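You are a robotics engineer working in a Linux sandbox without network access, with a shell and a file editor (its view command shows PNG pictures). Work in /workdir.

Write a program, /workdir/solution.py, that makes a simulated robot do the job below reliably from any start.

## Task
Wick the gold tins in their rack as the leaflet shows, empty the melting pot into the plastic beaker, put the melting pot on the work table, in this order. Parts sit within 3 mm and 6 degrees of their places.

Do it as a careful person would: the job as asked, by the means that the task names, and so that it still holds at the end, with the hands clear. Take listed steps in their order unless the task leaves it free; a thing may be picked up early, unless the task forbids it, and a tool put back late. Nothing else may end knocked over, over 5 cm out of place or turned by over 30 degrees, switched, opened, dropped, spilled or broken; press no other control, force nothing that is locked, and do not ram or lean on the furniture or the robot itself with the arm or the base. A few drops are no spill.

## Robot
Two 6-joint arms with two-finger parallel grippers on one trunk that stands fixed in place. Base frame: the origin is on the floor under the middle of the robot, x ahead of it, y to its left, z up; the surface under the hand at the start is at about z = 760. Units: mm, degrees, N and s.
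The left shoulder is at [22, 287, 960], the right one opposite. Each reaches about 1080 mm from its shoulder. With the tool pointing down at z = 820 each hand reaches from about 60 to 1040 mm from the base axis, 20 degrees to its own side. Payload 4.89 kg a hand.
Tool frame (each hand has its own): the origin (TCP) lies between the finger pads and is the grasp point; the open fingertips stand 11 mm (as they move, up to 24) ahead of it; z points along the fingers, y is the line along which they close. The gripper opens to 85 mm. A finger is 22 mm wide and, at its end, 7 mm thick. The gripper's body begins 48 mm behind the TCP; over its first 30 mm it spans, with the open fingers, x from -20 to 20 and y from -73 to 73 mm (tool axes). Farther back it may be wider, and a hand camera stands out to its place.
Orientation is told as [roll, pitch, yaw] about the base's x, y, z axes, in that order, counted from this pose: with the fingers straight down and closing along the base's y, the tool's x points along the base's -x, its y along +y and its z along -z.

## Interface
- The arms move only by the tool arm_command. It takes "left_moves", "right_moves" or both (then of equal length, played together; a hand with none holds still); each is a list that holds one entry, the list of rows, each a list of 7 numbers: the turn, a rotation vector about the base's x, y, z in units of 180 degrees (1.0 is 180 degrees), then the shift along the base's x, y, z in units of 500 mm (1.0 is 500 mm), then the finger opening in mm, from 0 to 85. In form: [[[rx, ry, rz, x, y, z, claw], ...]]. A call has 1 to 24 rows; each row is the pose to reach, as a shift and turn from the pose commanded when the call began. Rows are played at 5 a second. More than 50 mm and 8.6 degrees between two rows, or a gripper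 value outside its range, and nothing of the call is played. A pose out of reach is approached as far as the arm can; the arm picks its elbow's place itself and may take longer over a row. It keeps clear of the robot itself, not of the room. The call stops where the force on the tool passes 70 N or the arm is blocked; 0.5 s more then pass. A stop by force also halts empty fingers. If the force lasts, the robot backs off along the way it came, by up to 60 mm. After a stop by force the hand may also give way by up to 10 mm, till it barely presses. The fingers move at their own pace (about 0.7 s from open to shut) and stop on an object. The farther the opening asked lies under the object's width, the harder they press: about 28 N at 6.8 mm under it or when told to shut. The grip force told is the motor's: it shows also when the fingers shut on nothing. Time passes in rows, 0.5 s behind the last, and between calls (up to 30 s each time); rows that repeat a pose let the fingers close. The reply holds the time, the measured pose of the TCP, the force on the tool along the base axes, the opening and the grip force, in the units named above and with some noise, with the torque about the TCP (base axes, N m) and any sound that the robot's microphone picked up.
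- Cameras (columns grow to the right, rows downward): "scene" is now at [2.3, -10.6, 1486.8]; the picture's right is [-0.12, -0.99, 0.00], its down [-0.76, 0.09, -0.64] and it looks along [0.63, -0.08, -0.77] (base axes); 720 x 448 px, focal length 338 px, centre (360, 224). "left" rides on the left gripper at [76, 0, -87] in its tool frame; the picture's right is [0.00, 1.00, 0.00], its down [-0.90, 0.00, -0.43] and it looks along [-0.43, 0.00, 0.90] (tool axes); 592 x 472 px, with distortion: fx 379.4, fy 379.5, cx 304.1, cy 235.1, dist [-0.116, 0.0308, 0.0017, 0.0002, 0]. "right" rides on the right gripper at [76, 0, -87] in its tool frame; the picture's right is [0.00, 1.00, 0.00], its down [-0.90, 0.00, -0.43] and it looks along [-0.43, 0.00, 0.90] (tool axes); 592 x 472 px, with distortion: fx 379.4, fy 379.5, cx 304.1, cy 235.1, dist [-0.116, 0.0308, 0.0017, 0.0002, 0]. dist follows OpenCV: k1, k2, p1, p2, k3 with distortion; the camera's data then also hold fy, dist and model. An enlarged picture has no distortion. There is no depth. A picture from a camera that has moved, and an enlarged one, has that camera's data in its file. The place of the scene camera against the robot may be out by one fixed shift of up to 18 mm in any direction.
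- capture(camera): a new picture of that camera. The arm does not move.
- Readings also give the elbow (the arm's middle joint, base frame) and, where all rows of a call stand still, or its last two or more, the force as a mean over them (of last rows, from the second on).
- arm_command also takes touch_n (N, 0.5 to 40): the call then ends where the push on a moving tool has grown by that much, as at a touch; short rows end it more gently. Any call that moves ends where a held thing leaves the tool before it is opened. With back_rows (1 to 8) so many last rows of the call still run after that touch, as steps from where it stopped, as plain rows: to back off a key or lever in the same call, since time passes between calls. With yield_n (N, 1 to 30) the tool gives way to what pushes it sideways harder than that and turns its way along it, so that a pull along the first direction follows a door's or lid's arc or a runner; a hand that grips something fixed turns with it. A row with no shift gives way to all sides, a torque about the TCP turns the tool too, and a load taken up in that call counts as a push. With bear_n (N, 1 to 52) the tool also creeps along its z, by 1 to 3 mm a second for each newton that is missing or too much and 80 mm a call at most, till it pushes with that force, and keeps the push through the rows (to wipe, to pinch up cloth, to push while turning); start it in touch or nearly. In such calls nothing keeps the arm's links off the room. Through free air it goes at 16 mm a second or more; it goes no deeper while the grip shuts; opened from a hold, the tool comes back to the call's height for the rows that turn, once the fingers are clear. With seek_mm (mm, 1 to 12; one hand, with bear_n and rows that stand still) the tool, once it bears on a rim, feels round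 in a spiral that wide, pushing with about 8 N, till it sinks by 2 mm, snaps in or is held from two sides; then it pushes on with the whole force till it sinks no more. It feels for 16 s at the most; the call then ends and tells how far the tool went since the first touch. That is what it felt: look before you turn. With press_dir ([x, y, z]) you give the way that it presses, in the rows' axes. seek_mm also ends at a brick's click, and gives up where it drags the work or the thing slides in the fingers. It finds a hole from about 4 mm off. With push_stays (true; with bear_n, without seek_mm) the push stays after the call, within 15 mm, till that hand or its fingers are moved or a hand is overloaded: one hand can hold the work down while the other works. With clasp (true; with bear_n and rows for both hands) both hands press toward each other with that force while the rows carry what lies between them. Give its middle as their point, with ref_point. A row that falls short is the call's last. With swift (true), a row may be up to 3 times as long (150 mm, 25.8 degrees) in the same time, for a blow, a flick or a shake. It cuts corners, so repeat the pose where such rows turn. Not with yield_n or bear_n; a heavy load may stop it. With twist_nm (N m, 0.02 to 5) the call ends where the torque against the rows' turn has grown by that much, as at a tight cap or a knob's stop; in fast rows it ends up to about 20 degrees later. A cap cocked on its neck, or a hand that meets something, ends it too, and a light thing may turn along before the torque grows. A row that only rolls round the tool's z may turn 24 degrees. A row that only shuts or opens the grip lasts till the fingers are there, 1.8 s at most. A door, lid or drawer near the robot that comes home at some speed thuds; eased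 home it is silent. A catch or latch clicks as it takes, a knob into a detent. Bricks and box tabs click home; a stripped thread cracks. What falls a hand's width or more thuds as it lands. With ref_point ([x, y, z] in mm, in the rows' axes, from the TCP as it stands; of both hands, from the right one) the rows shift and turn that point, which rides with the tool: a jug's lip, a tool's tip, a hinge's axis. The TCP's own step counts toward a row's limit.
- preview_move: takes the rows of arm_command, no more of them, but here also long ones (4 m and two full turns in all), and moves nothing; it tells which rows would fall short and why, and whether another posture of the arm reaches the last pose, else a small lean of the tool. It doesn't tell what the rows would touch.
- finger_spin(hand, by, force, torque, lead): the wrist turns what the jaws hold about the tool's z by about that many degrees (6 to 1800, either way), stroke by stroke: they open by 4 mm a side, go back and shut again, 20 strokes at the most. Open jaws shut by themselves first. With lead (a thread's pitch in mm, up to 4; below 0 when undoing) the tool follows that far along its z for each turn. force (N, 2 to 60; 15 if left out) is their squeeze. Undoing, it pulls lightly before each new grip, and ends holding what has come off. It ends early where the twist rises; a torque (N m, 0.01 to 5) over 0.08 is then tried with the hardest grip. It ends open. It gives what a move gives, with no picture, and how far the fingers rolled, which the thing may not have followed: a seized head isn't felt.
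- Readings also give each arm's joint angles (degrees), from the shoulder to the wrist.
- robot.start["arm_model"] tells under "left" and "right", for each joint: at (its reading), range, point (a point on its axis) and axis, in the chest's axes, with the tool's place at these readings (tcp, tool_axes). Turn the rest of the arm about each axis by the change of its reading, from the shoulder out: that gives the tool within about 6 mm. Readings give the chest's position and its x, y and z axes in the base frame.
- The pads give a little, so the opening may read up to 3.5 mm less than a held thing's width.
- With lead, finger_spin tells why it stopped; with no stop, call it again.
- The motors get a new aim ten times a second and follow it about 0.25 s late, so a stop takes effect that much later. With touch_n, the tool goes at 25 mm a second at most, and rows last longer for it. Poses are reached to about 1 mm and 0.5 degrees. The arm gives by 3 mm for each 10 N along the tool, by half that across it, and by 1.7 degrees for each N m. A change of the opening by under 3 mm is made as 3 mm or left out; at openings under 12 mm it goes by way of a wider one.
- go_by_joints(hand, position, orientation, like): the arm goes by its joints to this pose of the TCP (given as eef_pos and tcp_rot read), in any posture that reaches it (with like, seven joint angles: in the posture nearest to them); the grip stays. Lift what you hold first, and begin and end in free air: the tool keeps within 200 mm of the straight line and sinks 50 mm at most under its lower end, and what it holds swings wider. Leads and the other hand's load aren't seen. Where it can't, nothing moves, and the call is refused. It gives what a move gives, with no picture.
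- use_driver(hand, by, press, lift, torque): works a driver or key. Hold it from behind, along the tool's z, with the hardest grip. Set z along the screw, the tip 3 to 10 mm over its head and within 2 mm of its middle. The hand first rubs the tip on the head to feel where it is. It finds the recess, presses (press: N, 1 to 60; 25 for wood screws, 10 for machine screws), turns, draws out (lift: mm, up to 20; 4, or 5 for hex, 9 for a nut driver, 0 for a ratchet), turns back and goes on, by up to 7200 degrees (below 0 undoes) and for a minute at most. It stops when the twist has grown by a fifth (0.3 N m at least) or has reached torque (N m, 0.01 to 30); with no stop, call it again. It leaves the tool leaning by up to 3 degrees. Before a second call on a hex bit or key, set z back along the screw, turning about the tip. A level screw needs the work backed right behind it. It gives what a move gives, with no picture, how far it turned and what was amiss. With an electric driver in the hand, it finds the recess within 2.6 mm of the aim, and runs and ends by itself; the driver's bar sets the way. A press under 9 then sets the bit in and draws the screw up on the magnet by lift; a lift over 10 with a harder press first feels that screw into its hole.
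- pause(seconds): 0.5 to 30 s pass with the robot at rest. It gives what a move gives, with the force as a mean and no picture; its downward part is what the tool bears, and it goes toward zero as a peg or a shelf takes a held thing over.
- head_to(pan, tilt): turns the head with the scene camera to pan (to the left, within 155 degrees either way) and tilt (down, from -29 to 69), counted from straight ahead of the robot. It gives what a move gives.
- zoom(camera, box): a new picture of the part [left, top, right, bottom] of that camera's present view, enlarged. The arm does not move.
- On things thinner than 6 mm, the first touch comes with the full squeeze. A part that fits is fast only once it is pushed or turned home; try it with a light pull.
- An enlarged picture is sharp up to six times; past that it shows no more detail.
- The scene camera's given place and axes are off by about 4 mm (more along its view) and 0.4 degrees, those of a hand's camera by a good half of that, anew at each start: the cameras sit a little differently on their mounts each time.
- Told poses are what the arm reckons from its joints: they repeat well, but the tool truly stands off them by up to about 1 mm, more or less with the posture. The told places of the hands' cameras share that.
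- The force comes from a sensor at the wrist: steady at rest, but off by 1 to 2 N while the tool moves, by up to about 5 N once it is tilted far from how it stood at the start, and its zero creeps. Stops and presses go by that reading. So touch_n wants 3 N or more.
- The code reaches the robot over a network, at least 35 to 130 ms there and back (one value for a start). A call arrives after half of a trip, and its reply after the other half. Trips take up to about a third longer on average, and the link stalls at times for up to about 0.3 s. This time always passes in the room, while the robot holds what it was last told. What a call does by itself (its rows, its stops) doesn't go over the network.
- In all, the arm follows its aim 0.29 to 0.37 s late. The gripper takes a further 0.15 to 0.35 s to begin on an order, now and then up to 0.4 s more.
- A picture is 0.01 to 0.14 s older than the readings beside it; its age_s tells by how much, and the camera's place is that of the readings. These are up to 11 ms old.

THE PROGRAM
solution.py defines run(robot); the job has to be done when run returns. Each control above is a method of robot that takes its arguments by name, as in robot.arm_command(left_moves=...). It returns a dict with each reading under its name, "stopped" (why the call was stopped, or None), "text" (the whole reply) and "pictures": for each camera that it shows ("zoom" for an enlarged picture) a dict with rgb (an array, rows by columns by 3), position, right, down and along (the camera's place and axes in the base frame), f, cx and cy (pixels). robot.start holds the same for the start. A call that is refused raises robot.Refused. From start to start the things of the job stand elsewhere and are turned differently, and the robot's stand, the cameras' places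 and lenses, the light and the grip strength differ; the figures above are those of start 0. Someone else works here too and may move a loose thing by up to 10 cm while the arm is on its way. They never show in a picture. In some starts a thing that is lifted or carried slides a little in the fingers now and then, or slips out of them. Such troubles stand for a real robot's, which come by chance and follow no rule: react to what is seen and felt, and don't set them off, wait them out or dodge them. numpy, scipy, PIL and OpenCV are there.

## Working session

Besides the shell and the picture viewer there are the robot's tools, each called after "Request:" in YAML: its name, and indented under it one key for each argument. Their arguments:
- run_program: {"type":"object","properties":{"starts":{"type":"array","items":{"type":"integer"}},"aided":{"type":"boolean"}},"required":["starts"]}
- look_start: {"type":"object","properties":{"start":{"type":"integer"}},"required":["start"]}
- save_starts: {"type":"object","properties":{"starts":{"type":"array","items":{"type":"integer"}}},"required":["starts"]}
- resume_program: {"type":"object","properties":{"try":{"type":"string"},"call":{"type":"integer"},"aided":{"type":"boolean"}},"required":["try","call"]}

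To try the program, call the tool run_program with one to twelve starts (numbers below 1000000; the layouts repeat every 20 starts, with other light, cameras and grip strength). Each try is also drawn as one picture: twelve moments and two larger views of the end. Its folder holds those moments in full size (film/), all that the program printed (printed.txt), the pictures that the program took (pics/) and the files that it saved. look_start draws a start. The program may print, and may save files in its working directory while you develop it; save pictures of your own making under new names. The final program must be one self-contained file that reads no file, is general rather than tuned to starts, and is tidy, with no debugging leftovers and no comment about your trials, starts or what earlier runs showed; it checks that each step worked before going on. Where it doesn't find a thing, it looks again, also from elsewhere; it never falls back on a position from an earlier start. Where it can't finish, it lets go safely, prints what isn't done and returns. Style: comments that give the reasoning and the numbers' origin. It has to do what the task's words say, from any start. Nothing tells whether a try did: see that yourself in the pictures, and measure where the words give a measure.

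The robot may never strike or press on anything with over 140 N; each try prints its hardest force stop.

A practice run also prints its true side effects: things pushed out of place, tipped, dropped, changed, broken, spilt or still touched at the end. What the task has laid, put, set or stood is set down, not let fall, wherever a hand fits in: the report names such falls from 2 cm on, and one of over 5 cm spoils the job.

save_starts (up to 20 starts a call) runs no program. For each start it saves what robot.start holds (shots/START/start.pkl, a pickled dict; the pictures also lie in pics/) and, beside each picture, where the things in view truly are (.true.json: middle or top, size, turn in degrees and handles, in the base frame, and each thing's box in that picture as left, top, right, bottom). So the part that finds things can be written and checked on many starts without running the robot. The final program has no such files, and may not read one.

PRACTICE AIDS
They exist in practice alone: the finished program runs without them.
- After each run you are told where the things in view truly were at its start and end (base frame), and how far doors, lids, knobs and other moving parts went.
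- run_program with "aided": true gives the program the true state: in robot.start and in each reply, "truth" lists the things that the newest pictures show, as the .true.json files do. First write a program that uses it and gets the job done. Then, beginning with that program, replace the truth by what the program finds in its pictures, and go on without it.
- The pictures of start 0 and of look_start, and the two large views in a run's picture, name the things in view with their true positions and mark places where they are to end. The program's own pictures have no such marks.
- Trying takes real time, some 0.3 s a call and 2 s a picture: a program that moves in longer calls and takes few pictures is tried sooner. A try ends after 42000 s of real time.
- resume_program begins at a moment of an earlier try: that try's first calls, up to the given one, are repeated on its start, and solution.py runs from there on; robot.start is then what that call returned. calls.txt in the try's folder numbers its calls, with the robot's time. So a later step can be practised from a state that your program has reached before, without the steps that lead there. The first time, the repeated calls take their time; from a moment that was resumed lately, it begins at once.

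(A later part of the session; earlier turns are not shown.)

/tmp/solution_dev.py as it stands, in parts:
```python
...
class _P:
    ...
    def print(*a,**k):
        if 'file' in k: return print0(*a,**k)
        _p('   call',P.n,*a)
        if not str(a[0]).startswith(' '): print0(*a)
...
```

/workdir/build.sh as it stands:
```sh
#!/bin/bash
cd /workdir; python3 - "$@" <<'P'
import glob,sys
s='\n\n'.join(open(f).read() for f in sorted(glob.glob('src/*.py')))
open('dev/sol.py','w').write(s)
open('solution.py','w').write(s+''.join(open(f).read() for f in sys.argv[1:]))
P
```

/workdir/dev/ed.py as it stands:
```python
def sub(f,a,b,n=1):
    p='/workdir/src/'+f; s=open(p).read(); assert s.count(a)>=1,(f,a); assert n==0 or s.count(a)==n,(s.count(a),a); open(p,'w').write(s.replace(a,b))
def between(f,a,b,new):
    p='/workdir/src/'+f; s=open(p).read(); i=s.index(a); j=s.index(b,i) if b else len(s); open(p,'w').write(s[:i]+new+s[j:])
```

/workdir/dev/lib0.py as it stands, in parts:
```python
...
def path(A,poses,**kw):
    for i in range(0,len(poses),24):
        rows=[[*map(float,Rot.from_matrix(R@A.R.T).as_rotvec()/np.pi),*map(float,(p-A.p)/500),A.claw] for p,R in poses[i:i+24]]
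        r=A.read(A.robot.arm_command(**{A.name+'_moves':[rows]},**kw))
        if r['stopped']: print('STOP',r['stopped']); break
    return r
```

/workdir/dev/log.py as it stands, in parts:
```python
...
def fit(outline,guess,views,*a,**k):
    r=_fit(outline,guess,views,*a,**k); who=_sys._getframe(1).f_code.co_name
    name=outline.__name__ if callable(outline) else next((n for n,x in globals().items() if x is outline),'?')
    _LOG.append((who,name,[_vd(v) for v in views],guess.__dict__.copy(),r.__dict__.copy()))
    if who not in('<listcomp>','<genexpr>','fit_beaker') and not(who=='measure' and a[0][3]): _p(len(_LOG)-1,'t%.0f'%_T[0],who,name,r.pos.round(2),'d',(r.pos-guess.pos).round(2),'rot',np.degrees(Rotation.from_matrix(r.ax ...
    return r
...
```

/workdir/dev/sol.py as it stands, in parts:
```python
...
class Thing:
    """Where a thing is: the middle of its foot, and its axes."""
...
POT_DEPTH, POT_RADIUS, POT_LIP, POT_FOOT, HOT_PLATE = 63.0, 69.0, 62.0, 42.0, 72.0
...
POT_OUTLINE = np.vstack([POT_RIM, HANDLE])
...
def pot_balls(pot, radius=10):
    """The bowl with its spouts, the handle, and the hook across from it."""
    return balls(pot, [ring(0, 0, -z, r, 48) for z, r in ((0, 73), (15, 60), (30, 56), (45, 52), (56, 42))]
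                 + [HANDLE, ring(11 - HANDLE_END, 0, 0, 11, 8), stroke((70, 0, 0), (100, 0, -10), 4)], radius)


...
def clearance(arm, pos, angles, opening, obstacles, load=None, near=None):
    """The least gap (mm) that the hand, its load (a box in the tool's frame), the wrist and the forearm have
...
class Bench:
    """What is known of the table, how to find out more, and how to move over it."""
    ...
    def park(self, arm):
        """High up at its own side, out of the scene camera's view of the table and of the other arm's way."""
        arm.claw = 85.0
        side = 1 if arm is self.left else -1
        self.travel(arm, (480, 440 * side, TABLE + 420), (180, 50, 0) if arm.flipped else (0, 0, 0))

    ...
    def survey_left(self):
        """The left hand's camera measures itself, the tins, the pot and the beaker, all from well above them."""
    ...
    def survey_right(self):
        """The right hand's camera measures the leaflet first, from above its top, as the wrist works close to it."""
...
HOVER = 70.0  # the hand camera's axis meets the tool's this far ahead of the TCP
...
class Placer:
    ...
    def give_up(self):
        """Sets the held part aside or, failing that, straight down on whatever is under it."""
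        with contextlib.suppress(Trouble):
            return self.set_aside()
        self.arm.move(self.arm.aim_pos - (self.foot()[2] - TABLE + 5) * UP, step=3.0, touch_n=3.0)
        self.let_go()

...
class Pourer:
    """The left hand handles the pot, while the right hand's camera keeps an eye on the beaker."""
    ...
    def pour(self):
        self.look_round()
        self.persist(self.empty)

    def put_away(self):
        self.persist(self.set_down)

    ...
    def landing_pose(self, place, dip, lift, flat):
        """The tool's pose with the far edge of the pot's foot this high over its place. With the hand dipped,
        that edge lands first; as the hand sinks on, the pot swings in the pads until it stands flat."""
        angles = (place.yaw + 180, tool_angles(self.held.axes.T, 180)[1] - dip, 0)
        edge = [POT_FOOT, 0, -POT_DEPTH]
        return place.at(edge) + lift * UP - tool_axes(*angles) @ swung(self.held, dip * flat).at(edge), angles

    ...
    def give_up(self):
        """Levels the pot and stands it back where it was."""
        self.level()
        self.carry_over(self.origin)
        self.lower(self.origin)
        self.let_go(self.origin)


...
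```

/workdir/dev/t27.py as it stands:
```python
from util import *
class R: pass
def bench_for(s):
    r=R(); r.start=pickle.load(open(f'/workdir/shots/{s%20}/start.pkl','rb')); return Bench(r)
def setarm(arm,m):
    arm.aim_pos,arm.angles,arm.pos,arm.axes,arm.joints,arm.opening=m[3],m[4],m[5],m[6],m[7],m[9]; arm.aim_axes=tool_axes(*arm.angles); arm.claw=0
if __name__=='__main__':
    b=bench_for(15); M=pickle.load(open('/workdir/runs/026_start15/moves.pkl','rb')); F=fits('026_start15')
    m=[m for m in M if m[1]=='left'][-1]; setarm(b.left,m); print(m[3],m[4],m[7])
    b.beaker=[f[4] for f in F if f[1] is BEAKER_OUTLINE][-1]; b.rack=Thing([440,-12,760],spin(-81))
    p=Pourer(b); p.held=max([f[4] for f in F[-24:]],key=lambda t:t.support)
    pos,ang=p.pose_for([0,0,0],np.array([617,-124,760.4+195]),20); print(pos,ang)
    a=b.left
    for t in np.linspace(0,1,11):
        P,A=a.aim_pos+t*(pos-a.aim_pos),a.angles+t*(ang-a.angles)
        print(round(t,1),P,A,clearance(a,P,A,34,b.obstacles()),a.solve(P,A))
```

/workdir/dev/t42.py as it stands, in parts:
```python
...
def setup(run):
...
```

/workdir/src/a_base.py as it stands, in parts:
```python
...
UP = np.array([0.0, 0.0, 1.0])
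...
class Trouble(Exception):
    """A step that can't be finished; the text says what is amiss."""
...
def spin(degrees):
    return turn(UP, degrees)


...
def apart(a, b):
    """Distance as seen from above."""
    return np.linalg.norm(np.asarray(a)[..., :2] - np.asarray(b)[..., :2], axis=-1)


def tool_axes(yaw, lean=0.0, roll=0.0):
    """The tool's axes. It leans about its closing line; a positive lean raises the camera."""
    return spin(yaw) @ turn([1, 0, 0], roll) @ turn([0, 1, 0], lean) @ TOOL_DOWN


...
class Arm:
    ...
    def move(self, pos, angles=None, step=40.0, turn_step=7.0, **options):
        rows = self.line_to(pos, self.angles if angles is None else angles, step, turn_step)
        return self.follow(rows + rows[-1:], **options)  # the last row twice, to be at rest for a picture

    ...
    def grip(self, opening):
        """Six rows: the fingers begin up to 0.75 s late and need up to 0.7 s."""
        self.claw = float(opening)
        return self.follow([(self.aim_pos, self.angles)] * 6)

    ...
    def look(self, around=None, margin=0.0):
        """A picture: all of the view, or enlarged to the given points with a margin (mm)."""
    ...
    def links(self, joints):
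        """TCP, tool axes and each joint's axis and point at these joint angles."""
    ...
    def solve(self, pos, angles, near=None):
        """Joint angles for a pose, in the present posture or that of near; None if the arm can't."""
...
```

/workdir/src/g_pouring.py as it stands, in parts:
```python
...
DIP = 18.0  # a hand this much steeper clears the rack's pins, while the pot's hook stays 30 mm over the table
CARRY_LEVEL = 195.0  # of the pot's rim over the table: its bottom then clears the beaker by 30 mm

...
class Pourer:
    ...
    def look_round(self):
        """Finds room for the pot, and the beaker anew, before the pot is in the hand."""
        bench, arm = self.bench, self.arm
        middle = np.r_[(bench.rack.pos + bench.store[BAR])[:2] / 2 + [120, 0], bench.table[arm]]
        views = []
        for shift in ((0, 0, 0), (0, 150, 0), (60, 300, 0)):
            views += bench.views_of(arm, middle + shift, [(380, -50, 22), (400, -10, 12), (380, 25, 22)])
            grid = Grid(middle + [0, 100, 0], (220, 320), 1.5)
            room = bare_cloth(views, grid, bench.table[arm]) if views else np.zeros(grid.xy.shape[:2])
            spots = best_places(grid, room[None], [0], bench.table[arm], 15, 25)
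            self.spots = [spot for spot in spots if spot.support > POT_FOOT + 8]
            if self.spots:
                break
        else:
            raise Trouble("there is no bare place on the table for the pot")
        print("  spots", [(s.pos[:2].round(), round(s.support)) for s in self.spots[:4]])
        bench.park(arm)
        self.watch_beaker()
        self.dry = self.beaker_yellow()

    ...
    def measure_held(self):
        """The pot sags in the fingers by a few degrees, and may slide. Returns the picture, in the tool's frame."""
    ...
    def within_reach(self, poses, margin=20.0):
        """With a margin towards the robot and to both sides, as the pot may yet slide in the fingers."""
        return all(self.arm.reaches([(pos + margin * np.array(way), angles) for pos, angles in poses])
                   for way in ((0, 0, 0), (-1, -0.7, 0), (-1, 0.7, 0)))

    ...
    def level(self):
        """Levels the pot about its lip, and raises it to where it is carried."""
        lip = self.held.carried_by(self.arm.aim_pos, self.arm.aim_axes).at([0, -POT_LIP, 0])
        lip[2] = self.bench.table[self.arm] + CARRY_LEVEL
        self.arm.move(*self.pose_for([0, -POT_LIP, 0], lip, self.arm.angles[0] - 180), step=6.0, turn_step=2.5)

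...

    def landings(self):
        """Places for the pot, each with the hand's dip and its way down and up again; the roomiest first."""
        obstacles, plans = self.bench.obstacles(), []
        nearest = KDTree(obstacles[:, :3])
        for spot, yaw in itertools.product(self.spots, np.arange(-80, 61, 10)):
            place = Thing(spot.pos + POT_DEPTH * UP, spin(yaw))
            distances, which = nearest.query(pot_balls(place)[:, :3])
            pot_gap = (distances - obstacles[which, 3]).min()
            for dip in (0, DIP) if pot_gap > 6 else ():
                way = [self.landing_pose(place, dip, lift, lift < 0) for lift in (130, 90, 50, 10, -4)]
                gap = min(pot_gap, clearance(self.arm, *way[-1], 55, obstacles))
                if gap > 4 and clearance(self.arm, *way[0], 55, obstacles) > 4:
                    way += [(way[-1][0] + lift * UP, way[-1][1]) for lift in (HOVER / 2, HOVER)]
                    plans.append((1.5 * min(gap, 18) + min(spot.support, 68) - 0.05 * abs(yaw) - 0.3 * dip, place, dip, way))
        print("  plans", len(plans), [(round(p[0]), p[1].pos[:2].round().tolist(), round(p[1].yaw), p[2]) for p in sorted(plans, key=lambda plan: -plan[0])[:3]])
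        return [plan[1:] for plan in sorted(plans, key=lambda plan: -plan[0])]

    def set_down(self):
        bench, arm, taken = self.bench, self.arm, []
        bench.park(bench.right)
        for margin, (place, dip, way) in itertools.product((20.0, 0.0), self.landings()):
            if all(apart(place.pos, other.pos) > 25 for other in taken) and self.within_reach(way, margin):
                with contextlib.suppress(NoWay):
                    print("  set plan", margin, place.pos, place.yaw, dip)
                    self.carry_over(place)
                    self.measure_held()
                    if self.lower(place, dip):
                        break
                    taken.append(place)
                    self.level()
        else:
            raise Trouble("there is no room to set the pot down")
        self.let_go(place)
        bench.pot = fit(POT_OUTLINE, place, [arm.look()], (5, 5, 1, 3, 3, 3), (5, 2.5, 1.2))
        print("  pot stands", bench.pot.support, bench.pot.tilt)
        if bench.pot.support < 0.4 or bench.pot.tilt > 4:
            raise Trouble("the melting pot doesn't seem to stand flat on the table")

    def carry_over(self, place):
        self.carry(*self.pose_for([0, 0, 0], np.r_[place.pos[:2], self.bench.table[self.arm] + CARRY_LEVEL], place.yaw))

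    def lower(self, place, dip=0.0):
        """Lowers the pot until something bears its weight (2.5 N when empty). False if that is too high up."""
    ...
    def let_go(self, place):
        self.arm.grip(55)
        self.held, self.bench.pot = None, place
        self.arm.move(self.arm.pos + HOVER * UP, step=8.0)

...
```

```bash
cd /workdir/dev; cat > t48.py <<'E'
from t42 import *
b,p=setup('030_start106'); a=b.left
print(a.model['range'],a.joints,a.angles)
import inspect
def solve2(self,pos,angles):
    joints, wanted = np.array(self.joints, float), tool_axes(*angles)
    joints[6] += (angles[0] - self.angles[0]) * np.sign(self.links(joints)[2][6, 2])
    for _ in range(200):
        tcp, tool, axes, points = self.links(joints)
        miss = np.r_[(pos - tcp) / 300, Rotation.from_matrix(wanted @ tool.T).as_rotvec()]
        if np.abs(miss).max() < 2e-3: return _,joints.round().astype(int).tolist()
        jacobian = np.vstack([np.cross(axes, tcp - points).T / 300, axes.T])
        change = np.linalg.solve(jacobian.T @ jacobian + 1e-3 * np.eye(7), jacobian.T @ miss)
        joints += np.degrees(change * min(1, 0.5 / np.abs(change).max()))
    return 'no',joints.round(),miss
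for yaw in (-20,-10,0,10,20,30,40):
    place=Thing(np.array([587,-230,760.])+POT_DEPTH*UP,spin(yaw))
    for dip in (0,18):
        for l in (130,-4):
            w=p.landing_pose(place,dip,l,l<0); print(yaw,dip,l,w[0].round(),np.round(w[1]),solve2(a,*w),a.solve(*w) is not None)
E
python3 t48.py
```

```text
[[-170.0, 170.0], [-95.0, 112.0], [0.0, 0.0], [2.0, 164.0], [-66.0, 273.0], [-170.0, 170.0], [-175.0, 175.0]] [ 15.    5.    0.  123.8  15.7 -85.2  -1.9] [160.    66.94   0.  ]
-20 0 130 [ 485. -192.  950.] [160.  67.   0.] (4, [55, 37, 0, 79, -2, -122, 15]) True
-20 0 -4 [ 485. -192.  816.] [160.  67.   0.] (4, [55, 47, 0, 84, 13, -122, 15]) True
-20 18 130 [ 509. -201.  993.] [160.  49.   0.] (4, [51, 43, 0, 54, -38, -113, 22]) True
-20 18 -4 [ 486. -192.  817.] [160.  49.   0.] (4, [52, 49, 0, 70, -16, -114, 23]) True
-10 0 130 [ 480. -210.  950.] [170.  67.   0.] (4, [59, 44, 0, 66, -12, -134, 24]) True
-10 0 -4 [ 480. -210.  816.] [170.  67.   0.] (4, [59, 53, 0, 71, 1, -134, 24]) True
-10 18 130 [ 505. -215.  993.] [170.  49.   0.] (5, [55, 51, 0, 41, -49, -122, 33]) True
-10 18 -4 [ 481. -210.  817.] [170.  49.   0.] (4, [56, 56, 0, 58, -27, -123, 34]) True
0 0 130 [ 478. -229.  950.] [180.  67.   0.] (5, [62, 55, 0, 47, -29, -144, 36]) True
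0 0 -4 [ 478. -229.  816.] [180.  67.   0.] (5, [62, 63, 0, 53, -16, -144, 36]) True
0 18 130 [ 504. -229.  993.] [180.  49.   0.] (6, [57, 65, 0, 16, -67, -129, 45]) False
0 18 -4 [ 479. -229.  817.] [180.  49.   0.] (5, [59, 66, 0, 41, -43, -130, 47]) True
10 0 130 [ 480. -248.  950.] [190.  67.   0.] (8, [64, 79, 0, 3, -65, -152, 53]) False
10 0 -4 [ 480. -248.  816.] [190.  67.   0.] (6, [64, 80, 0, 20, -47, -152, 53]) False
10 18 130 [ 505. -243.  993.] [190.  49.   0.] ('no', array([  59.,   64.,    0.,   22.,  -71., -135.,   59.]), array([ 0.06, -0.11,  0.03,  0.  ,  0.  ,  0.  ])) False
10 18 -4 [ 480. -248.  817.] [190.  49.   0.] ('no', array([  61.,   89.,    0.,   -5.,  -75., -135.,   61.]), array([ 0.01, -0.02,  0.  ,  0.  ,  0.  ,  0.  ])) False
20 0 130 [ 484. -266.  950.] [200.  67.   0.] ('no', array([  64.,   95.,    0.,  -26.,  -93., -156.,   71.]), array([ 0.09, -0.19,  0.03,  0.01,  0.01,  0.02])) False
20 0 -4 [ 484. -266.  816.] [200.  67.   0.] ('no', array([  64.,  102.,    0.,  -22.,  -84., -156.,   74.]), array([ 0.08, -0.18, -0.  ,  0.  ,  0.  ,  0.01])) False
20 18 130 [ 509. -258.  993.] [200.  49.   0.] ('no', array([  60.,   66.,    0.,   22.,  -79., -138.,   73.]), array([ 0.13, -0.23,  0.06,  0.01,  0.01,  0.01])) False
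20 18 -4 [ 485. -266.  817.] [200.  49.   0.] ('no', array([  61.,   75.,    0.,   26.,  -66., -138.,   75.]), array([ 0.09, -0.17,  0.01,  0.01,  0.  ,  0.01])) False
30 0 130 [ 492. -284.  950.] [210.  67.   0.] ('no', array([  64.,   98.,    0.,  -27., -111., -157.,   94.]), array([ 0.16, -0.35,  0.04,  0.01,  0.01,  0.03])) False
30 0 -4 [ 492. -284.  816.] [210.  67.   0.] ('no', array([  64.,  105.,    0.,  -23., -105., -157.,   98.]), array([ 0.17, -0.36, -0.02,  0.01,  0.  ,  0.02])) False
30 18 130 [ 515. -271.  993.] [210.  49.   0.] ('no', array([  60.,   68.,    0.,   22.,  -89., -139.,   88.]), array([ 0.2 , -0.36,  0.09,  0.01,  0.01,  0.01])) False
30 18 -4 [ 493. -283.  817.] [210.  49.   0.] ('no', array([  61.,   76.,    0.,   26.,  -76., -139.,   89.]), array([ 0.16, -0.31,  0.01,  0.02,  0.01,  0.02])) False
40 0 130 [ 503. -299.  950.] [220.  67.   0.] ('no', array([  64.,  101.,    0.,  -27., -131., -156.,  118.]), array([ 0.23, -0.48,  0.02,  0.01,  0.02,  0.04])) False
40 0 -4 [ 503. -299.  816.] [220.  67.   0.] ('no', array([  64.,  107.,    0.,  -24., -123., -154.,  120.]), array([ 0.24, -0.5 , -0.05,  0.01,  0.  ,  0.02])) False
40 18 130 [ 523. -283.  993.] [220.  49.   0.] ('no', array([  60.,   69.,    0.,   21.,  -98., -138.,  103.]), array([ 0.27, -0.47,  0.1 ,  0.01,  0.01,  0.02])) False
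40 18 -4 [ 504. -299.  817.] [220.  49.   0.] ('no', array([  61.,   78.,    0.,   26.,  -85., -138.,  104.]), array([ 0.24, -0.45, -0.  ,  0.02,  0.01,  0.03])) False
```

```bash
cd /workdir/dev; cat > /tmp/e1.py <<'E'
import sys; sys.path.insert(0,'/workdir/dev')
from ed import *
f='../src/g_pouring.py'
between(f,"    def landings(self):","    def carry_over(self, place):",'''    def landings(self):
        """Places for the pot, each with the hand's dip; the roomiest first."""
        obstacles, plans = self.bench.obstacles(), []
        nearest = KDTree(obstacles[:, :3])
        for spot, yaw in itertools.product(self.spots, range(-80, 61, 5)):
            place = Thing(spot.pos + POT_DEPTH * UP, spin(yaw))
            distances, which = nearest.query(pot_balls(place)[:, :3])
            pot_gap = (distances - obstacles[which, 3]).min()
            for dip in (0, DIP) if pot_gap > 5 else ():
                gap = min(pot_gap, clearance(self.arm, *self.landing_pose(place, dip, -4, True), RELEASE, obstacles))
                if gap > 3:
                    plans.append((1.5 * min(gap, 18) + min(spot.support, 68) - 0.05 * abs(yaw) - 0.3 * dip, place, dip))
                if gap > 18:
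                    break
        print("  plans", len(plans), [(round(p[0]), p[1].pos[:2].round().tolist(), round(p[1].yaw), p[2]) for p in sorted(plans, key=lambda plan: -plan[0])[:3]])
        return [plan[1:] for plan in sorted(plans, key=lambda plan: -plan[0])]

    def can_land(self, place, dip, margin):
        """Whether the hand can come down with the pot, dipping on the way, and rise again without it."""
        way = [self.landing_pose(place, dip * share, 130 - 116 * share, False) for share in np.linspace(0, 1, 5)]
        pos, angles = self.landing_pose(place, dip, -4, True)
        way += [(pos, angles), (pos + RISE * UP, angles)]
        obstacles = self.bench.obstacles()
        return all(clearance(self.arm, *pose, RELEASE, obstacles) > 3 for pose in way) and self.within_reach(way, margin)

    def set_down(self):
        bench, arm, taken = self.bench, self.arm, []
        bench.park(bench.right)
        for margin, (place, dip) in itertools.product((20.0, 0.0), self.landings()):
            if all(apart(place.pos, other.pos) > 25 for other in taken) and self.can_land(place, dip, margin):
                with contextlib.suppress(NoWay):
                    print("  set plan", margin, place.pos, place.yaw, dip)
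                    self.carry_over(place)
                    self.measure_held()
                    if self.lower(place, dip):
                        break
                    taken.append(place)
                    self.level()
        else:
            raise Trouble("there is no room to set the pot down")
        self.let_go(place)
        bench.pot = fit(POT_OUTLINE, place, [arm.look()], (5, 5, 1, 3, 3, 3), (5, 2.5, 1.2))
        print("  pot stands", bench.pot.support, bench.pot.tilt)
        if bench.pot.support < 0.4 or bench.pot.tilt > 4:
            raise Trouble("the melting pot doesn't seem to stand flat on the table")

''')
sub(f,'''        self.arm.grip(55)
        self.held, self.bench.pot = None, place
        self.arm.move(self.arm.pos + HOVER * UP, step=8.0)''','''        self.arm.grip(RELEASE)
        self.held, self.bench.pot = None, place
        self.arm.move(self.arm.pos + RISE * UP, step=8.0)''')
sub(f,'''CARRY_LEVEL = 195.0''','''RELEASE, RISE = 46.0, 45.0  # an opening 6 mm clear of each wire; a rise that has the fingertips 20 mm over them
CARRY_LEVEL = 195.0''')
sub(f,"bench.table[arm], 15, 25)","bench.table[arm], 12, 25)")
E
python3 /tmp/e1.py; cd ..; grep -n "def best_places" -A16 src/*.py; sed -n 1,40p dev/ed.py; ./build.sh dev/log.py; cd dev; cat > t49.py <<'E'
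from t42 import *
import time
b,p=setup('030_start106'); p.spots=[Thing([x,y,760],None,r) for x,y,r in [(602,-224,68),(617,-222,64),(587,-230,63)]]
p.within_reach=lambda *a:True
t0=time.time(); L=p.landings(); print(time.time()-t0,[(l[0].pos[:2].round().tolist(),round(l[0].yaw),l[1],p.can_land(*l,0)) for l in L])
E
python3 t49.py
```

```text
src/c_things.py:57:def best_places(grid, scores, yaws, foot, gap, count):
src/c_things.py-58-    """The best places in a stack of score maps, one map for each yaw. Each place found rules out
src/c_things.py-59-    those within gap mm along and across it."""
src/c_things.py-60-    best, found = scores.max(0), []
src/c_things.py-61-    for _ in range(count):
src/c_things.py-62-        at = np.unravel_index(np.argmax(best), best.shape)
src/c_things.py-63-        found.append(Thing(np.r_[grid.xy[at], foot], spin(yaws[int(np.argmax(scores[:, at[0], at[1]]))]), float(best[at])))
src/c_things.py-64-        best[np.linalg.norm((grid.xy - grid.xy[at]) @ found[-1].axes[:2, :2] / gap, axis=-1) < 1] = -np.inf
src/c_things.py-65-    return found
src/c_things.py-66-
src/c_things.py-67-
src/c_things.py-68-def spot_rack_edges(views, middle, half, table):
src/c_things.py-69-    """For a hand's camera, in which the wood's sheen can wash out its colour."""
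src/c_things.py-70-    grid, yaws = Grid(middle, np.add(half, 100), 2.0), np.arange(0, 180, 2)
src/c_things.py-71-    return best_places(grid, outline_scores(views, grid, RACK_OUTLINE, table, yaws), yaws, table, 20, 1)[0]
src/c_things.py-72-
src/c_things.py-73-
def sub(f,a,b,n=1):
    p='/workdir/src/'+f; s=open(p).read(); assert s.count(a)>=1,(f,a); assert n==0 or s.count(a)==n,(s.count(a),a); open(p,'w').write(s.replace(a,b))
def between(f,a,b,new):
    p='/workdir/src/'+f; s=open(p).read(); i=s.index(a); j=s.index(b,i) if b else len(s); open(p,'w').write(s[:i]+new+s[j:])
  plans 11 [(80, [602.0, -224.0], 5, 0), (75, [617.0, -222.0], 5, 0), (74, [587.0, -230.0], 0, 18.0)]
0.9788603782653809 [([602.0, -224.0], 5, 0, True), ([617.0, -222.0], 5, 0, True), ([587.0, -230.0], 0, 18.0, True), ([587.0, -230.0], -5, 18.0, True), ([617.0, -222.0], -5, 18.0, True), ([602.0, -224.0], 0, 18.0, True), ([587.0, -230.0], 5, 0, True), ([617.0, -222.0], 0, 18.0, True), ([587.0, -230.0], -10, 18.0, True), ([617.0, -222.0], -35, 18.0, True), ([617.0, -222.0], -60, 18.0, True)]
```

```bash
cd /workdir; cat dev/log.py; cat build.sh; cat dev/rep.sh; ls dev; cat dev/exp5.py
```

```text
# ---- dev logging
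import pickle as _pk, sys as _sys, traceback as _tb
np.set_printoptions(suppress=True); _LOG=[]; _run=run; _fit=fit; _out=open('dev.txt','w')
def _p(*a): print(*a,file=_out,flush=True)
print0=print
def _vd(v): return {k:x for k,x in v.__dict__.items() if k!='cache'}
_T=[0]
def fit(outline,guess,views,*a,**k):
    r=_fit(outline,guess,views,*a,**k); who=_sys._getframe(1).f_code.co_name
    name=outline.__name__ if callable(outline) else next((n for n,x in globals().items() if x is outline),'?')
    _LOG.append((who,name,[_vd(v) for v in views],guess.__dict__.copy(),r.__dict__.copy()))
    if who not in('<listcomp>','<genexpr>','fit_beaker') and not(who=='measure' and a[0][3]): _p(len(_LOG)-1,'t%.0f'%_T[0],who,name,r.pos.round(2),'d',(r.pos-guess.pos).round(2),'rot',np.degrees(Rotation.from_matrix(r.axes@guess.axes.T).as_rotvec()).round(1),'s%.2f'%r.support)
    return r
_MOVES=[]; _follow=Arm.follow
def _f(s,poses,**k):
    try: return _follow(s,poses,**k)
    finally: _MOVES.append((_sys._getframe(2).f_code.co_name,s.name,_T[0],np.array(poses[-1][0]),np.array(poses[-1][1]),s.pos,s.axes,s.joints,s.force,s.opening,s.squeeze,k))
Arm.follow=_f
class _P:
    def __init__(s,r): s.r=r; s.n=0
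    def __getattr__(s,n):
        f=getattr(s.r,n)
        if n in('start','Refused'): return f
        def g(**k):
            r=f(**k); s.n+=1; _T[0]=r.get('time',_T[0])
            if r.get('stopped') and 'as much as was asked' not in r['stopped']: _p('   call',s.n,'t%.0f'%_T[0],'STOP',r['stopped'][:200])
            snd=[l for l in r.get('text','').split('\n') if 'sound' in l.lower() or 'hear' in l.lower()]
            if snd: _p('   call',s.n,snd)
            return r
        return g
def run(robot):
    global print
    P=_P(robot)
    def print(*a,**k):
        if 'file' in k: return print0(*a,**k)
        _p('   call',P.n,*a)
        if not str(a[0]).startswith(' '): print0(*a)
    try: _run(P)
    except Exception: _p(_tb.format_exc()); print0(_tb.format_exc()[-100:])
    _pk.dump(_LOG,open('fits.pkl','wb')); _pk.dump(_MOVES,open('moves.pkl','wb'))
#!/bin/bash
cd /workdir; python3 - "$@" <<'P'
import glob,sys
s='\n\n'.join(open(f).read() for f in sorted(glob.glob('src/*.py')))
open('dev/sol.py','w').write(s)
open('solution.py','w').write(s+''.join(open(f).read() for f in sys.argv[1:]))
P
#!/bin/bash
# rep.sh RUN pattern [n]
for d in /workdir/runs/$1*; do echo "== $(basename $d)"; grep -E "$2" $d/dev.txt | cut -c1-${4:-170} | sed -E 's/ +/ /g; s/\[ /[/g' | head -${3:-60}; done
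ba.py
beakers.pkl
cal.py
cal0.pkl
cal2.py
data.pkl
ed.py
exp1.py
exp2.py
exp3.py
exp4.py
exp5.py
exp6.py
gather.py
hand.py
lib0.py
log.py
m2.py
m3.py
meas.py
mont.py
rep.sh
sol.py
t1.py
t10.py
t11.py
t12.py
t13.py
t14.py
t15.py
t16.py
t2.py
t20.py
t21.py
t22.py
t23.py
t24.py
t25.py
t26.py
t27.py
t28.py
t29.py
t3.py
t30.py
t31.py
t32.py
t33.py
t34.py
t35.py
t36.py
t37.py
t38.py
t39.py
t4.py
t40.py
t41.py
t42.py
t43.py
t44.py
t45.py
t46.py
t47.py
t48.py
t49.py
t5.py
t6.py
t7.py
t8.py
t9.py
util.py


import pickle
def run(robot):
    bench = Bench(robot); rng=np.random.default_rng(int(abs(robot.start['left_eef_pos'][0]*10)))
    bench.survey_left()
    D=[]
    def drop(arm,kind,frac,seat):
        p=Placer(bench,arm,kind); p.fetch(min(bench.loose[kind],key=lambda t:apart(t.pos,bench.rack.pos)))
        goal,angles=p.pose_for(bench.rack.at(seat)+(PIN_TOP+14-seat[2])*UP,arm.angles[0])
        arm.move(np.r_[arm.aim_pos[:2],max(goal[2],arm.aim_pos[2])]); a=arm.aim_pos; way=unit((goal-a)*[1,1,0]); at=a+frac*(goal-a)*[1,1,0]
        moving=0<frac<1
        arm.move(at-moving*30*way); arm.claw=kind.wide
        with contextlib.suppress(Lost):
            if moving: arm.move(at+50*way,step=16.)
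            else: arm.grip(kind.wide)
        arm.claw=85.; mid=np.r_[at[:2],bench.table[arm]+10]
        views=bench.views_of(arm,mid,[(330,y,s) for y,s in ((-100,38),(-50,38),(0,25),(60,20))],125)
        T=robot.capture(camera=arm.name).get('truth')
        D.append((kind.name,frac,mid,[{k:x for k,x in v.__dict__.items() if k!='cache'} for v in views],T,bench.rack.pos,bench.rack.axes))
        pickle.dump(D,open('drops.pkl','wb'))
    if MODE(robot)==0:
        for k,f in enumerate(rng.permutation([rng.uniform(.15,.45),rng.uniform(.45,.7),rng.uniform(.7,.95),1])):
            with contextlib.suppress(Trouble,ValueError): drop(bench.left,TIN,f,TIN.seats[k])
        return
    Placer(bench, bench.left, TIN).fill()
    bench.park(bench.left)
    bench.survey_right()
    for k,f in enumerate(rng.permutation([0,rng.uniform(.2,.6),rng.uniform(.6,.95),1])):
        with contextlib.suppress(Trouble,ValueError): drop(bench.right,WICK,f,WICK.seats[k])
    for k,f in enumerate(rng.permutation([rng.uniform(0,.5),rng.uniform(.5,1)])):
        with contextlib.suppress(Trouble,ValueError): drop(bench.right,BAR,f,BAR.seats[k])
MODE=lambda robot: 0
```

```bash
cd /workdir; cat > dev/exp7.py <<'E'


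def run(robot):
    bench = Bench(robot); mode=int(abs(robot.start['left_eef_pos'][0]*10))%2
    bench.survey_left(); bench.park(bench.left); bench.survey_right(); bench.park(bench.right)
    p=Pourer(bench); p.pour()
    if mode: 
        print("  giving up"); p.give_up(); print("  gave up")
    L=p.landings
    p.landings=lambda: [(pl,DIP) for pl,d in L()]
    p.put_away(); bench.park(bench.left); print("done",mode)
E
./build.sh dev/exp7.py dev/log.py
```

```text
(no output)
```

Request:
run_program:
  starts: [106,3,12,9,14]
  aided: true

```text
start 106: the program ran to its end; ended at 305 s after 114 calls; force stops 0; side effects: none; picture: runs/031_start106/film.png
truly, at the start (base frame, mm): wicking rack middle [440.0, -134.0, 790.0], turned -173.0 degrees; gold tealight tin middle [449.0, 68.0, 773.0], turned 180.0 degrees; gold tealight tin middle [440.0, 1.0, 773.0], turned 19.0 degrees; gold tealight tin middle [370.0, 104.0, 773.0], turned -129.0 degrees; gold tealight tin middle [376.0, 0.0, 773.0], turned -169.0 degrees; tabbed wick middle [354.0, -439.0, 780.0], turned -154.0 degrees; tabbed wick middle [371.0, -260.0, 784.0], turned 43.0 degrees; tabbed wick middle [307.0, -236.0, 780.0], turned 7.0 degrees; tabbed wick middle [371.0, -392.0, 784.0], turned -90.0 degrees; wick bar middle [431.0, -326.0, 779.0], turned -90.0 degrees; wick bar middle [481.0, -327.0, 779.0], turned -90.0 degrees; melting pot middle [732.0, 224.0, 864.0], turned -109.0 degrees; plastic beaker middle [614.0, 31.0, 810.0], turned 43.0 degrees; work table top [715.0, -422.0, 760.0], turned -90.0 degrees; tin board middle [415.0, 54.0, 764.0], turned -80.0 degrees
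truly, at the end (base frame, mm): wicking rack middle [440.0, -134.0, 790.0], turned -173.0 degrees; gold tealight tin middle [449.0, 68.0, 773.0], turned 180.0 degrees; gold tealight tin middle [440.0, 1.0, 773.0], turned 19.0 degrees; gold tealight tin middle [370.0, 104.0, 773.0], turned -129.0 degrees; gold tealight tin middle [376.0, 0.0, 773.0], turned -169.0 degrees; tabbed wick middle [354.0, -439.0, 780.0], turned -154.0 degrees; tabbed wick middle [371.0, -260.0, 784.0], turned 43.0 degrees; tabbed wick middle [307.0, -236.0, 780.0], turned 7.0 degrees; tabbed wick middle [371.0, -392.0, 784.0], turned -90.0 degrees; wick bar middle [431.0, -326.0, 779.0], turned -90.0 degrees; wick bar middle [481.0, -327.0, 779.0], turned -90.0 degrees; melting pot middle [563.0, -223.0, 792.0], turned -90.0 degrees; plastic beaker middle [614.0, 31.0, 810.0], turned 43.0 degrees; work table top [715.0, -422.0, 760.0], turned -90.0 degrees; empty tealight tin middle [699.0, 478.0, 870.0], turned -107.0 degrees; empty tealight tin middle [700.0, 446.0, 855.0], turned -90.0 degrees
truly, parts that move: power strip switch turns from -12 (shut) to 12 (open) degrees: 12 at the start, 12 to 12 on the way, 12 at the end; heat dial turns from 0 (shut) to 180 (open) degrees: 0 at the start, 0 to 0 on the way, 0 at the end
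done 1

start 3: the program ran to its end; ended at 308 s after 115 calls; force stops 0; side effects: none; picture: runs/031_start3/film.png
truly, at the start (base frame, mm): wicking rack middle [443.0, -15.0, 790.0], turned -89.0 degrees; gold tealight tin middle [443.0, 227.0, 773.0], turned -85.0 degrees; gold tealight tin middle [449.0, 155.0, 773.0], turned -85.0 degrees; gold tealight tin middle [372.0, 221.0, 773.0], turned -85.0 degrees; gold tealight tin middle [359.0, 156.0, 773.0], turned 22.0 degrees; tabbed wick middle [310.0, -272.0, 780.0], turned 96.0 degrees; tabbed wick middle [328.0, -317.0, 780.0], turned -135.0 degrees; tabbed wick middle [360.0, -251.0, 784.0], turned -89.0 degrees; tabbed wick middle [361.0, -295.0, 784.0], turned -89.0 degrees; wick bar middle [420.0, -228.0, 779.0], turned -89.0 degrees; wick bar middle [470.0, -228.0, 779.0], turned -89.0 degrees; melting pot middle [750.0, 332.0, 864.0], turned -100.0 degrees; plastic beaker middle [590.0, 139.0, 805.0], turned -131.0 degrees; work table top [715.0, -323.0, 760.0], turned -90.0 degrees; tin board middle [410.0, 188.0, 764.0], turned -85.0 degrees; wood slice coaster middle [697.0, 164.0, 765.0], turned -54.0 degrees
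truly, at the end (base frame, mm): wicking rack middle [443.0, -15.0, 790.0], turned -89.0 degrees; gold tealight tin middle [443.0, 227.0, 773.0], turned -85.0 degrees; gold tealight tin middle [449.0, 155.0, 773.0], turned -85.0 degrees; gold tealight tin middle [372.0, 221.0, 773.0], turned -85.0 degrees; gold tealight tin middle [359.0, 156.0, 773.0], turned 22.0 degrees; tabbed wick middle [310.0, -272.0, 780.0], turned 96.0 degrees; tabbed wick middle [328.0, -317.0, 780.0], turned -135.0 degrees; tabbed wick middle [360.0, -251.0, 784.0], turned -89.0 degrees; tabbed wick middle [361.0, -295.0, 784.0], turned -89.0 degrees; wick bar middle [420.0, -228.0, 779.0], turned -89.0 degrees; wick bar middle [470.0, -228.0, 779.0], turned -89.0 degrees; melting pot middle [535.0, -149.0, 792.0], turned -74.0 degrees; plastic beaker middle [590.0, 139.0, 805.0], turned -131.0 degrees; work table top [715.0, -323.0, 760.0], turned -90.0 degrees; wicking leaflet middle [441.0, -580.0, 893.0], turned -93.0 degrees; empty tealight tin middle [699.0, 578.0, 870.0], turned -107.0 degrees
truly, parts that move: power strip switch turns from -12 (shut) to 12 (open) degrees: 12 at the start, 12 to 12 on the way, 12 at the end
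done 1

start 12: the program ran to its end; ended at 259 s after 98 calls; force stops 0; side effects: none; picture: runs/031_start12/film.png
truly, at the start (base frame, mm): wicking rack middle [421.0, -15.0, 790.0], turned -171.0 degrees; gold tealight tin middle [424.0, 224.0, 773.0], turned -78.0 degrees; gold tealight tin middle [440.0, 154.0, 773.0], turned -78.0 degrees; gold tealight tin middle [354.0, 208.0, 773.0], turned -78.0 degrees; gold tealight tin middle [369.0, 138.0, 773.0], turned -78.0 degrees; tabbed wick middle [262.0, -193.0, 780.0], turned 148.0 degrees; tabbed wick middle [295.0, -213.0, 784.0], turned -90.0 degrees; tabbed wick middle [258.0, -295.0, 780.0], turned 92.0 degrees; tabbed wick middle [438.0, -172.0, 780.0], turned -8.0 degrees; wick bar middle [355.0, -235.0, 779.0], turned -90.0 degrees; wick bar middle [405.0, -235.0, 779.0], turned -90.0 degrees; melting pot middle [684.0, 320.0, 864.0], turned -105.0 degrees; plastic beaker middle [585.0, 121.0, 810.0], turned 88.0 degrees; work table top [665.0, -323.0, 760.0], turned -90.0 degrees; fringed coaster middle [618.0, -234.0, 762.0], turned -90.0 degrees
truly, at the end (base frame, mm): wicking rack middle [421.0, -15.0, 790.0], turned -171.0 degrees; gold tealight tin middle [424.0, 224.0, 773.0], turned -78.0 degrees; gold tealight tin middle [440.0, 154.0, 773.0], turned -78.0 degrees; gold tealight tin middle [354.0, 208.0, 773.0], turned -78.0 degrees; gold tealight tin middle [369.0, 138.0, 773.0], turned -78.0 degrees; tabbed wick middle [262.0, -193.0, 780.0], turned 148.0 degrees; tabbed wick middle [295.0, -213.0, 784.0], turned -90.0 degrees; tabbed wick middle [258.0, -295.0, 780.0], turned 92.0 degrees; tabbed wick middle [438.0, -172.0, 780.0], turned -8.0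 degrees; wick bar middle [355.0, -235.0, 779.0], turned -90.0 degrees; wick bar middle [405.0, -235.0, 779.0], turned -90.0 degrees; melting pot middle [492.0, -107.0, 792.0], turned -130.0 degrees; plastic beaker middle [584.0, 123.0, 810.0], turned 87.0 degrees; work table top [665.0, -323.0, 760.0], turned -90.0 degrees; wicking leaflet middle [416.0, -556.0, 893.0], turned -88.0 degrees; empty tealight tin middle [675.0, 506.0, 868.0], turned -93.0 degrees
truly, parts that move: power strip switch turns from -12 (shut) to 12 (open) degrees: 12 at the start, 12 to 12 on the way, 12 at the end; heat dial turns from 0 (shut) to 180 (open) degrees: 0 at the start, 0 to 0 on the way, 0 at the end
done 0

start 9: the program ran to its end; ended at 267 s after 97 calls; force stops 0; side effects: none; picture: runs/031_start9/film.png
truly, at the start (base frame, mm): wicking rack middle [601.0, -120.0, 790.0], turned -95.0 degrees; gold tealight tin middle [537.0, 119.0, 773.0], turned -93.0 degrees; gold tealight tin middle [533.0, 47.0, 773.0], turned -93.0 degrees; gold tealight tin middle [465.0, 123.0, 773.0], turned -93.0 degrees; gold tealight tin middle [461.0, 51.0, 773.0], turned -93.0 degrees; tabbed wick middle [591.0, -337.0, 780.0], turned -126.0 degrees; tabbed wick middle [445.0, -313.0, 784.0], turned -90.0 degrees; tabbed wick middle [406.0, -337.0, 780.0], turned 84.0 degrees; tabbed wick middle [410.0, -418.0, 780.0], turned 27.0 degrees; wick bar middle [505.0, -335.0, 779.0], turned -90.0 degrees; wick bar middle [555.0, -335.0, 779.0], turned -90.0 degrees; melting pot middle [839.0, 220.0, 864.0], turned -101.0 degrees; plastic beaker middle [635.0, 44.0, 805.0], turned -78.0 degrees; work table top [815.0, -422.0, 760.0], turned -90.0 degrees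; tin board middle [499.0, 85.0, 764.0], turned -93.0 degrees; power strip switch middle [659.0, 333.0, 790.0], turned to 12.0 degrees (shut -12.0, open 12.0)
truly, at the end (base frame, mm): wicking rack middle [601.0, -120.0, 790.0], turned -95.0 degrees; gold tealight tin middle [537.0, 119.0, 773.0], turned -93.0 degrees; gold tealight tin middle [533.0, 47.0, 773.0], turned -93.0 degrees; gold tealight tin middle [465.0, 123.0, 773.0], turned -93.0 degrees; gold tealight tin middle [461.0, 51.0, 773.0], turned -93.0 degrees; tabbed wick middle [591.0, -337.0, 780.0], turned -126.0 degrees; tabbed wick middle [445.0, -313.0, 784.0], turned -90.0 degrees; tabbed wick middle [406.0, -337.0, 780.0], turned 84.0 degrees; tabbed wick middle [410.0, -418.0, 780.0], turned 27.0 degrees; wick bar middle [505.0, -335.0, 779.0], turned -90.0 degrees; wick bar middle [555.0, -335.0, 779.0], turned -90.0 degrees; melting pot middle [611.0, -265.0, 792.0], turned -106.0 degrees; plastic beaker middle [635.0, 44.0, 805.0], turned -78.0 degrees; work table top [815.0, -422.0, 760.0], turned -90.0 degrees; wick board middle [500.0, -335.0, 767.0], turned -90.0 degrees; wicking leaflet middle [625.0, -678.0, 893.0], turned -90.0 degrees
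truly, parts that move: power strip switch turns from -12 (shut) to 12 (open) degrees: 12 at the start, 12 to 12 on the way, 12 at the end
done 0

start 14: the program ran to its end; ended at 267 s after 98 calls; force stops 0; side effects: none; picture: runs/031_start14/film.png
truly, at the start (base frame, mm): wicking rack middle [401.0, -23.0, 790.0], turned -86.0 degrees; gold tealight tin middle [435.0, 202.0, 773.0], turned -152.0 degrees; gold tealight tin middle [435.0, 138.0, 773.0], turned -86.0 degrees; gold tealight tin middle [358.0, 205.0, 773.0], turned -86.0 degrees; gold tealight tin middle [355.0, 131.0, 773.0], turned 59.0 degrees; tabbed wick middle [327.0, -335.0, 780.0], turned -46.0 degrees; tabbed wick middle [488.0, -224.0, 780.0], turned -59.0 degrees; tabbed wick middle [345.0, -257.0, 784.0], turned -90.0 degrees; tabbed wick middle [491.0, -291.0, 780.0], turned -30.0 degrees; wick bar middle [405.0, -235.0, 779.0], turned -90.0 degrees; wick bar middle [455.0, -235.0, 779.0], turned -90.0 degrees; melting pot middle [732.0, 324.0, 864.0], turned -109.0 degrees; plastic beaker middle [594.0, 129.0, 805.0], turned 57.0 degrees; work table top [715.0, -323.0, 760.0], turned -90.0 degrees; tin board middle [397.0, 171.0, 764.0], turned -86.0 degrees; wood slice coaster middle [691.0, 152.0, 765.0], turned -49.0 degrees
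truly, at the end (base frame, mm): wicking rack middle [401.0, -23.0, 790.0], turned -86.0 degrees; gold tealight tin middle [435.0, 202.0, 773.0], turned -152.0 degrees; gold tealight tin middle [435.0, 138.0, 773.0], turned -86.0 degrees; gold tealight tin middle [358.0, 205.0, 773.0], turned -86.0 degrees; gold tealight tin middle [355.0, 131.0, 773.0], turned 59.0 degrees; tabbed wick middle [327.0, -335.0, 780.0], turned -46.0 degrees; tabbed wick middle [488.0, -224.0, 780.0], turned -59.0 degrees; tabbed wick middle [345.0, -257.0, 784.0], turned -90.0 degrees; tabbed wick middle [491.0, -291.0, 780.0], turned -30.0 degrees; wick bar middle [405.0, -235.0, 779.0], turned -90.0 degrees; wick bar middle [455.0, -235.0, 779.0], turned -90.0 degrees; melting pot middle [528.0, -151.0, 792.0], turned -75.0 degrees; plastic beaker middle [594.0, 129.0, 805.0], turned 57.0 degrees; work table top [715.0, -323.0, 760.0], turned -90.0 degrees; wicking leaflet middle [507.0, -570.0, 893.0], turned -98.0 degrees; power strip switch middle [569.0, 462.0, 790.0], turned to 12.0 degrees (shut -12.0, open 12.0)
truly, parts that move: power strip switch turns from -12 (shut) to 12 (open) degrees: 12 at the start, 12 to 12 on the way, 12 at the end; heat dial turns from 0 (shut) to 180 (open) degrees: 0 at the start, 0 to 0 on the way, 0 at the end
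done 0
```

```bash
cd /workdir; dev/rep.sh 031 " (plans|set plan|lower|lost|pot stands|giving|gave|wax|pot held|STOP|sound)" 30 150
```

```text
== 031_start106
 call 58 pot held [46.7 0.5 99.7] [180. 66.4 -0.4] 0.86875 33.5
 call 63 pot held [46.9 0.7 98.7] [180. 66.6 -0.4] 0.88125 33.5
 call 77 pot held [46.9 0.7 98.6] [180. 66.7 -0.4] 0.825 33.5
 call 78 wax rise 0.15762204304337502 0.04781666025519371
 call 78 giving up
 call 86 lower 0 False 2.0 [675. 245.6 891.6] [-2.7 -0.8 2.7]
 call 88 gave up
 call 96 pot held [47.5 1.2 99.4] [180.2 65.8 -0.1] 0.83125 33.5
 call 97 plans 114 [(87, [610.0, -224.0], 0, 18.0), (87, [598.0, -224.0], 0, 18.0), (85, [598.0, -224.0], -5, 18.0)]
 call 100 set plan 20.0 [610.15304657 -224.13188498 822.6719668 ] 0.0 18.0
 call 103 pot held [40.5 -0.4 107. ] [181. 69.9 -0.4] 0.675 32.8
 call 110 lower 0 False 2.9 [496.1 -222.7 823.4] [-2.9 -0.4 2.9]
 call 113 pot stands 0.8267326732673267 0.9463165614193862
== 031_start12
 call 60 pot held [45.9 0.2 99.7] [180.2 67.1 -0.1] 0.80625 33.6
 call 65 pot held [46. 0.2 98.7] [179.4 67.3 0.2] 0.81875 33.6
 call 79 pot held [46.2 0.6 97.3] [179. 67.7 0.4] 0.7875 33.6
 call 80 wax rise 0.165283415466547 0.046874966472387314
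 call 81 plans 341 [(88, [526.0, -137.0], -40, 18.0), (86, [550.0, -125.0], 20, 18.0), (86, [562.0, -125.0], 20, 18.0)]
 call 84 set plan 20.0 [525.9484473 -136.91738304 822.68329104] -40.0 18.0
 call 87 pot held [45.6 0.1 100.1] [180.3 67.1 -0.2] 0.9375 33.6
 call 94 lower 0 False 4.1 [441.5 -65.7 821.3] [-1.8 1.1 2.9]
 call 97 pot stands 0.805 0.8661647458093499
== 031_start14
 call 60 pot held [45.6 0.7 99.6] [180. 67.2 0.1] 0.8625 33.6
 call 65 pot held [45.6 0.7 99.2] [179.7 67.3 0.2] 0.825 33.6
 call 79 pot held [45.6 0.6 99.1] [179.8 67.4 0.2] 0.76875 33.6
 call 80 wax rise 0.1511763371527195 0.05672764405608177
 call 81 plans 293 [(89, [571.0, -139.0], 15, 0), (89, [571.0, -139.0], 15, 18.0), (89, [573.0, -127.0], 20, 18.0)]
 call 84 set plan 20.0 [571.08253108 -138.73531605 823.37570469] 15.000000000000002 18.0
 call 87 pot held [45.4 0.4 99.8] [179.7 67.3 0.3] 0.84375 33.6
 call 94 lower 0 False 2.7 [465.6 -167.6 822.2] [-1.3 0.5 3. ]
 call 97 pot stands 0.7309644670050761 0.7075738134165401
== 031_start3
 call 60 pot held [47.4 0.1 98.8] [179.9 66.7 0.1] 0.875 33.7
 call 65 pot held [47.5 0.2 98.1] [179.6 66.8 0.3] 0.84375 33.7
 call 79 pot held [41.8 1.1 103.6] [181.5 70.1 -0.4] 0.7125 32.8
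 call 80 wax rise 0.12927676737308502 0.05902929604053497
 call 80 giving up
 call 88 gave up
 call 96 pot held [55.3 -2.5 104.9] [180. 63.9 -0. ] 0.8875 32.5
 call 97 plans 305 [(94, [598.0, -126.0], 20, 0), (93, [610.0, -126.0], 20, 0), (90, [586.0, -126.0], 20, 0)]
 call 100 set plan 20.0 [578.65158035 -136.51443312 822.86593262] 15.000000000000002 18.0
 call 104 pot held [50.4 -1.3 110.2] [179.4 66.9 0.2] 0.74375 32.0
 call 111 lower 0 False 2.7 [462.5 -169.1 821.2] [-0.9 -0.2 2.1]
 call 114 pot stands 0.6201923076923077 2.978031252937782
== 031_start9
 call 58 pot held [47. 1.1 98.8] [180.3 66.3 -0.1] 0.88125 33.6
 call 64 pot held [46.9 1.2 98.6] [180.1 66.3 -0. ] 0.89375 33.6
 call 78 pot held [43.5 1.6 104.6] [182.1 68. -0.8] 0.79375 33.1
 call 79 wax rise 0.1480405181646347 0.058591023087501526
 call 80 plans 170 [(87, [653.0, -282.0], -10, 0), (86, [653.0, -282.0], -15, 0), (86, [731.0, 135.0], -10, 0)]
 call 83 set plan 20.0 [653.33297958 -282.22579272 822.34161176] -15.000000000000002 18.0
 call 86 pot held [44. 2.1 104. ] [185. 67.5 -2. ] 0.85625 33.1
 call 93 lower 0 False 2.7 [546.6 -245.3 823. ] [1.1 6.5 2.6]
 call 96 pot stands 0.5916230366492147 2.5293750356384965
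```

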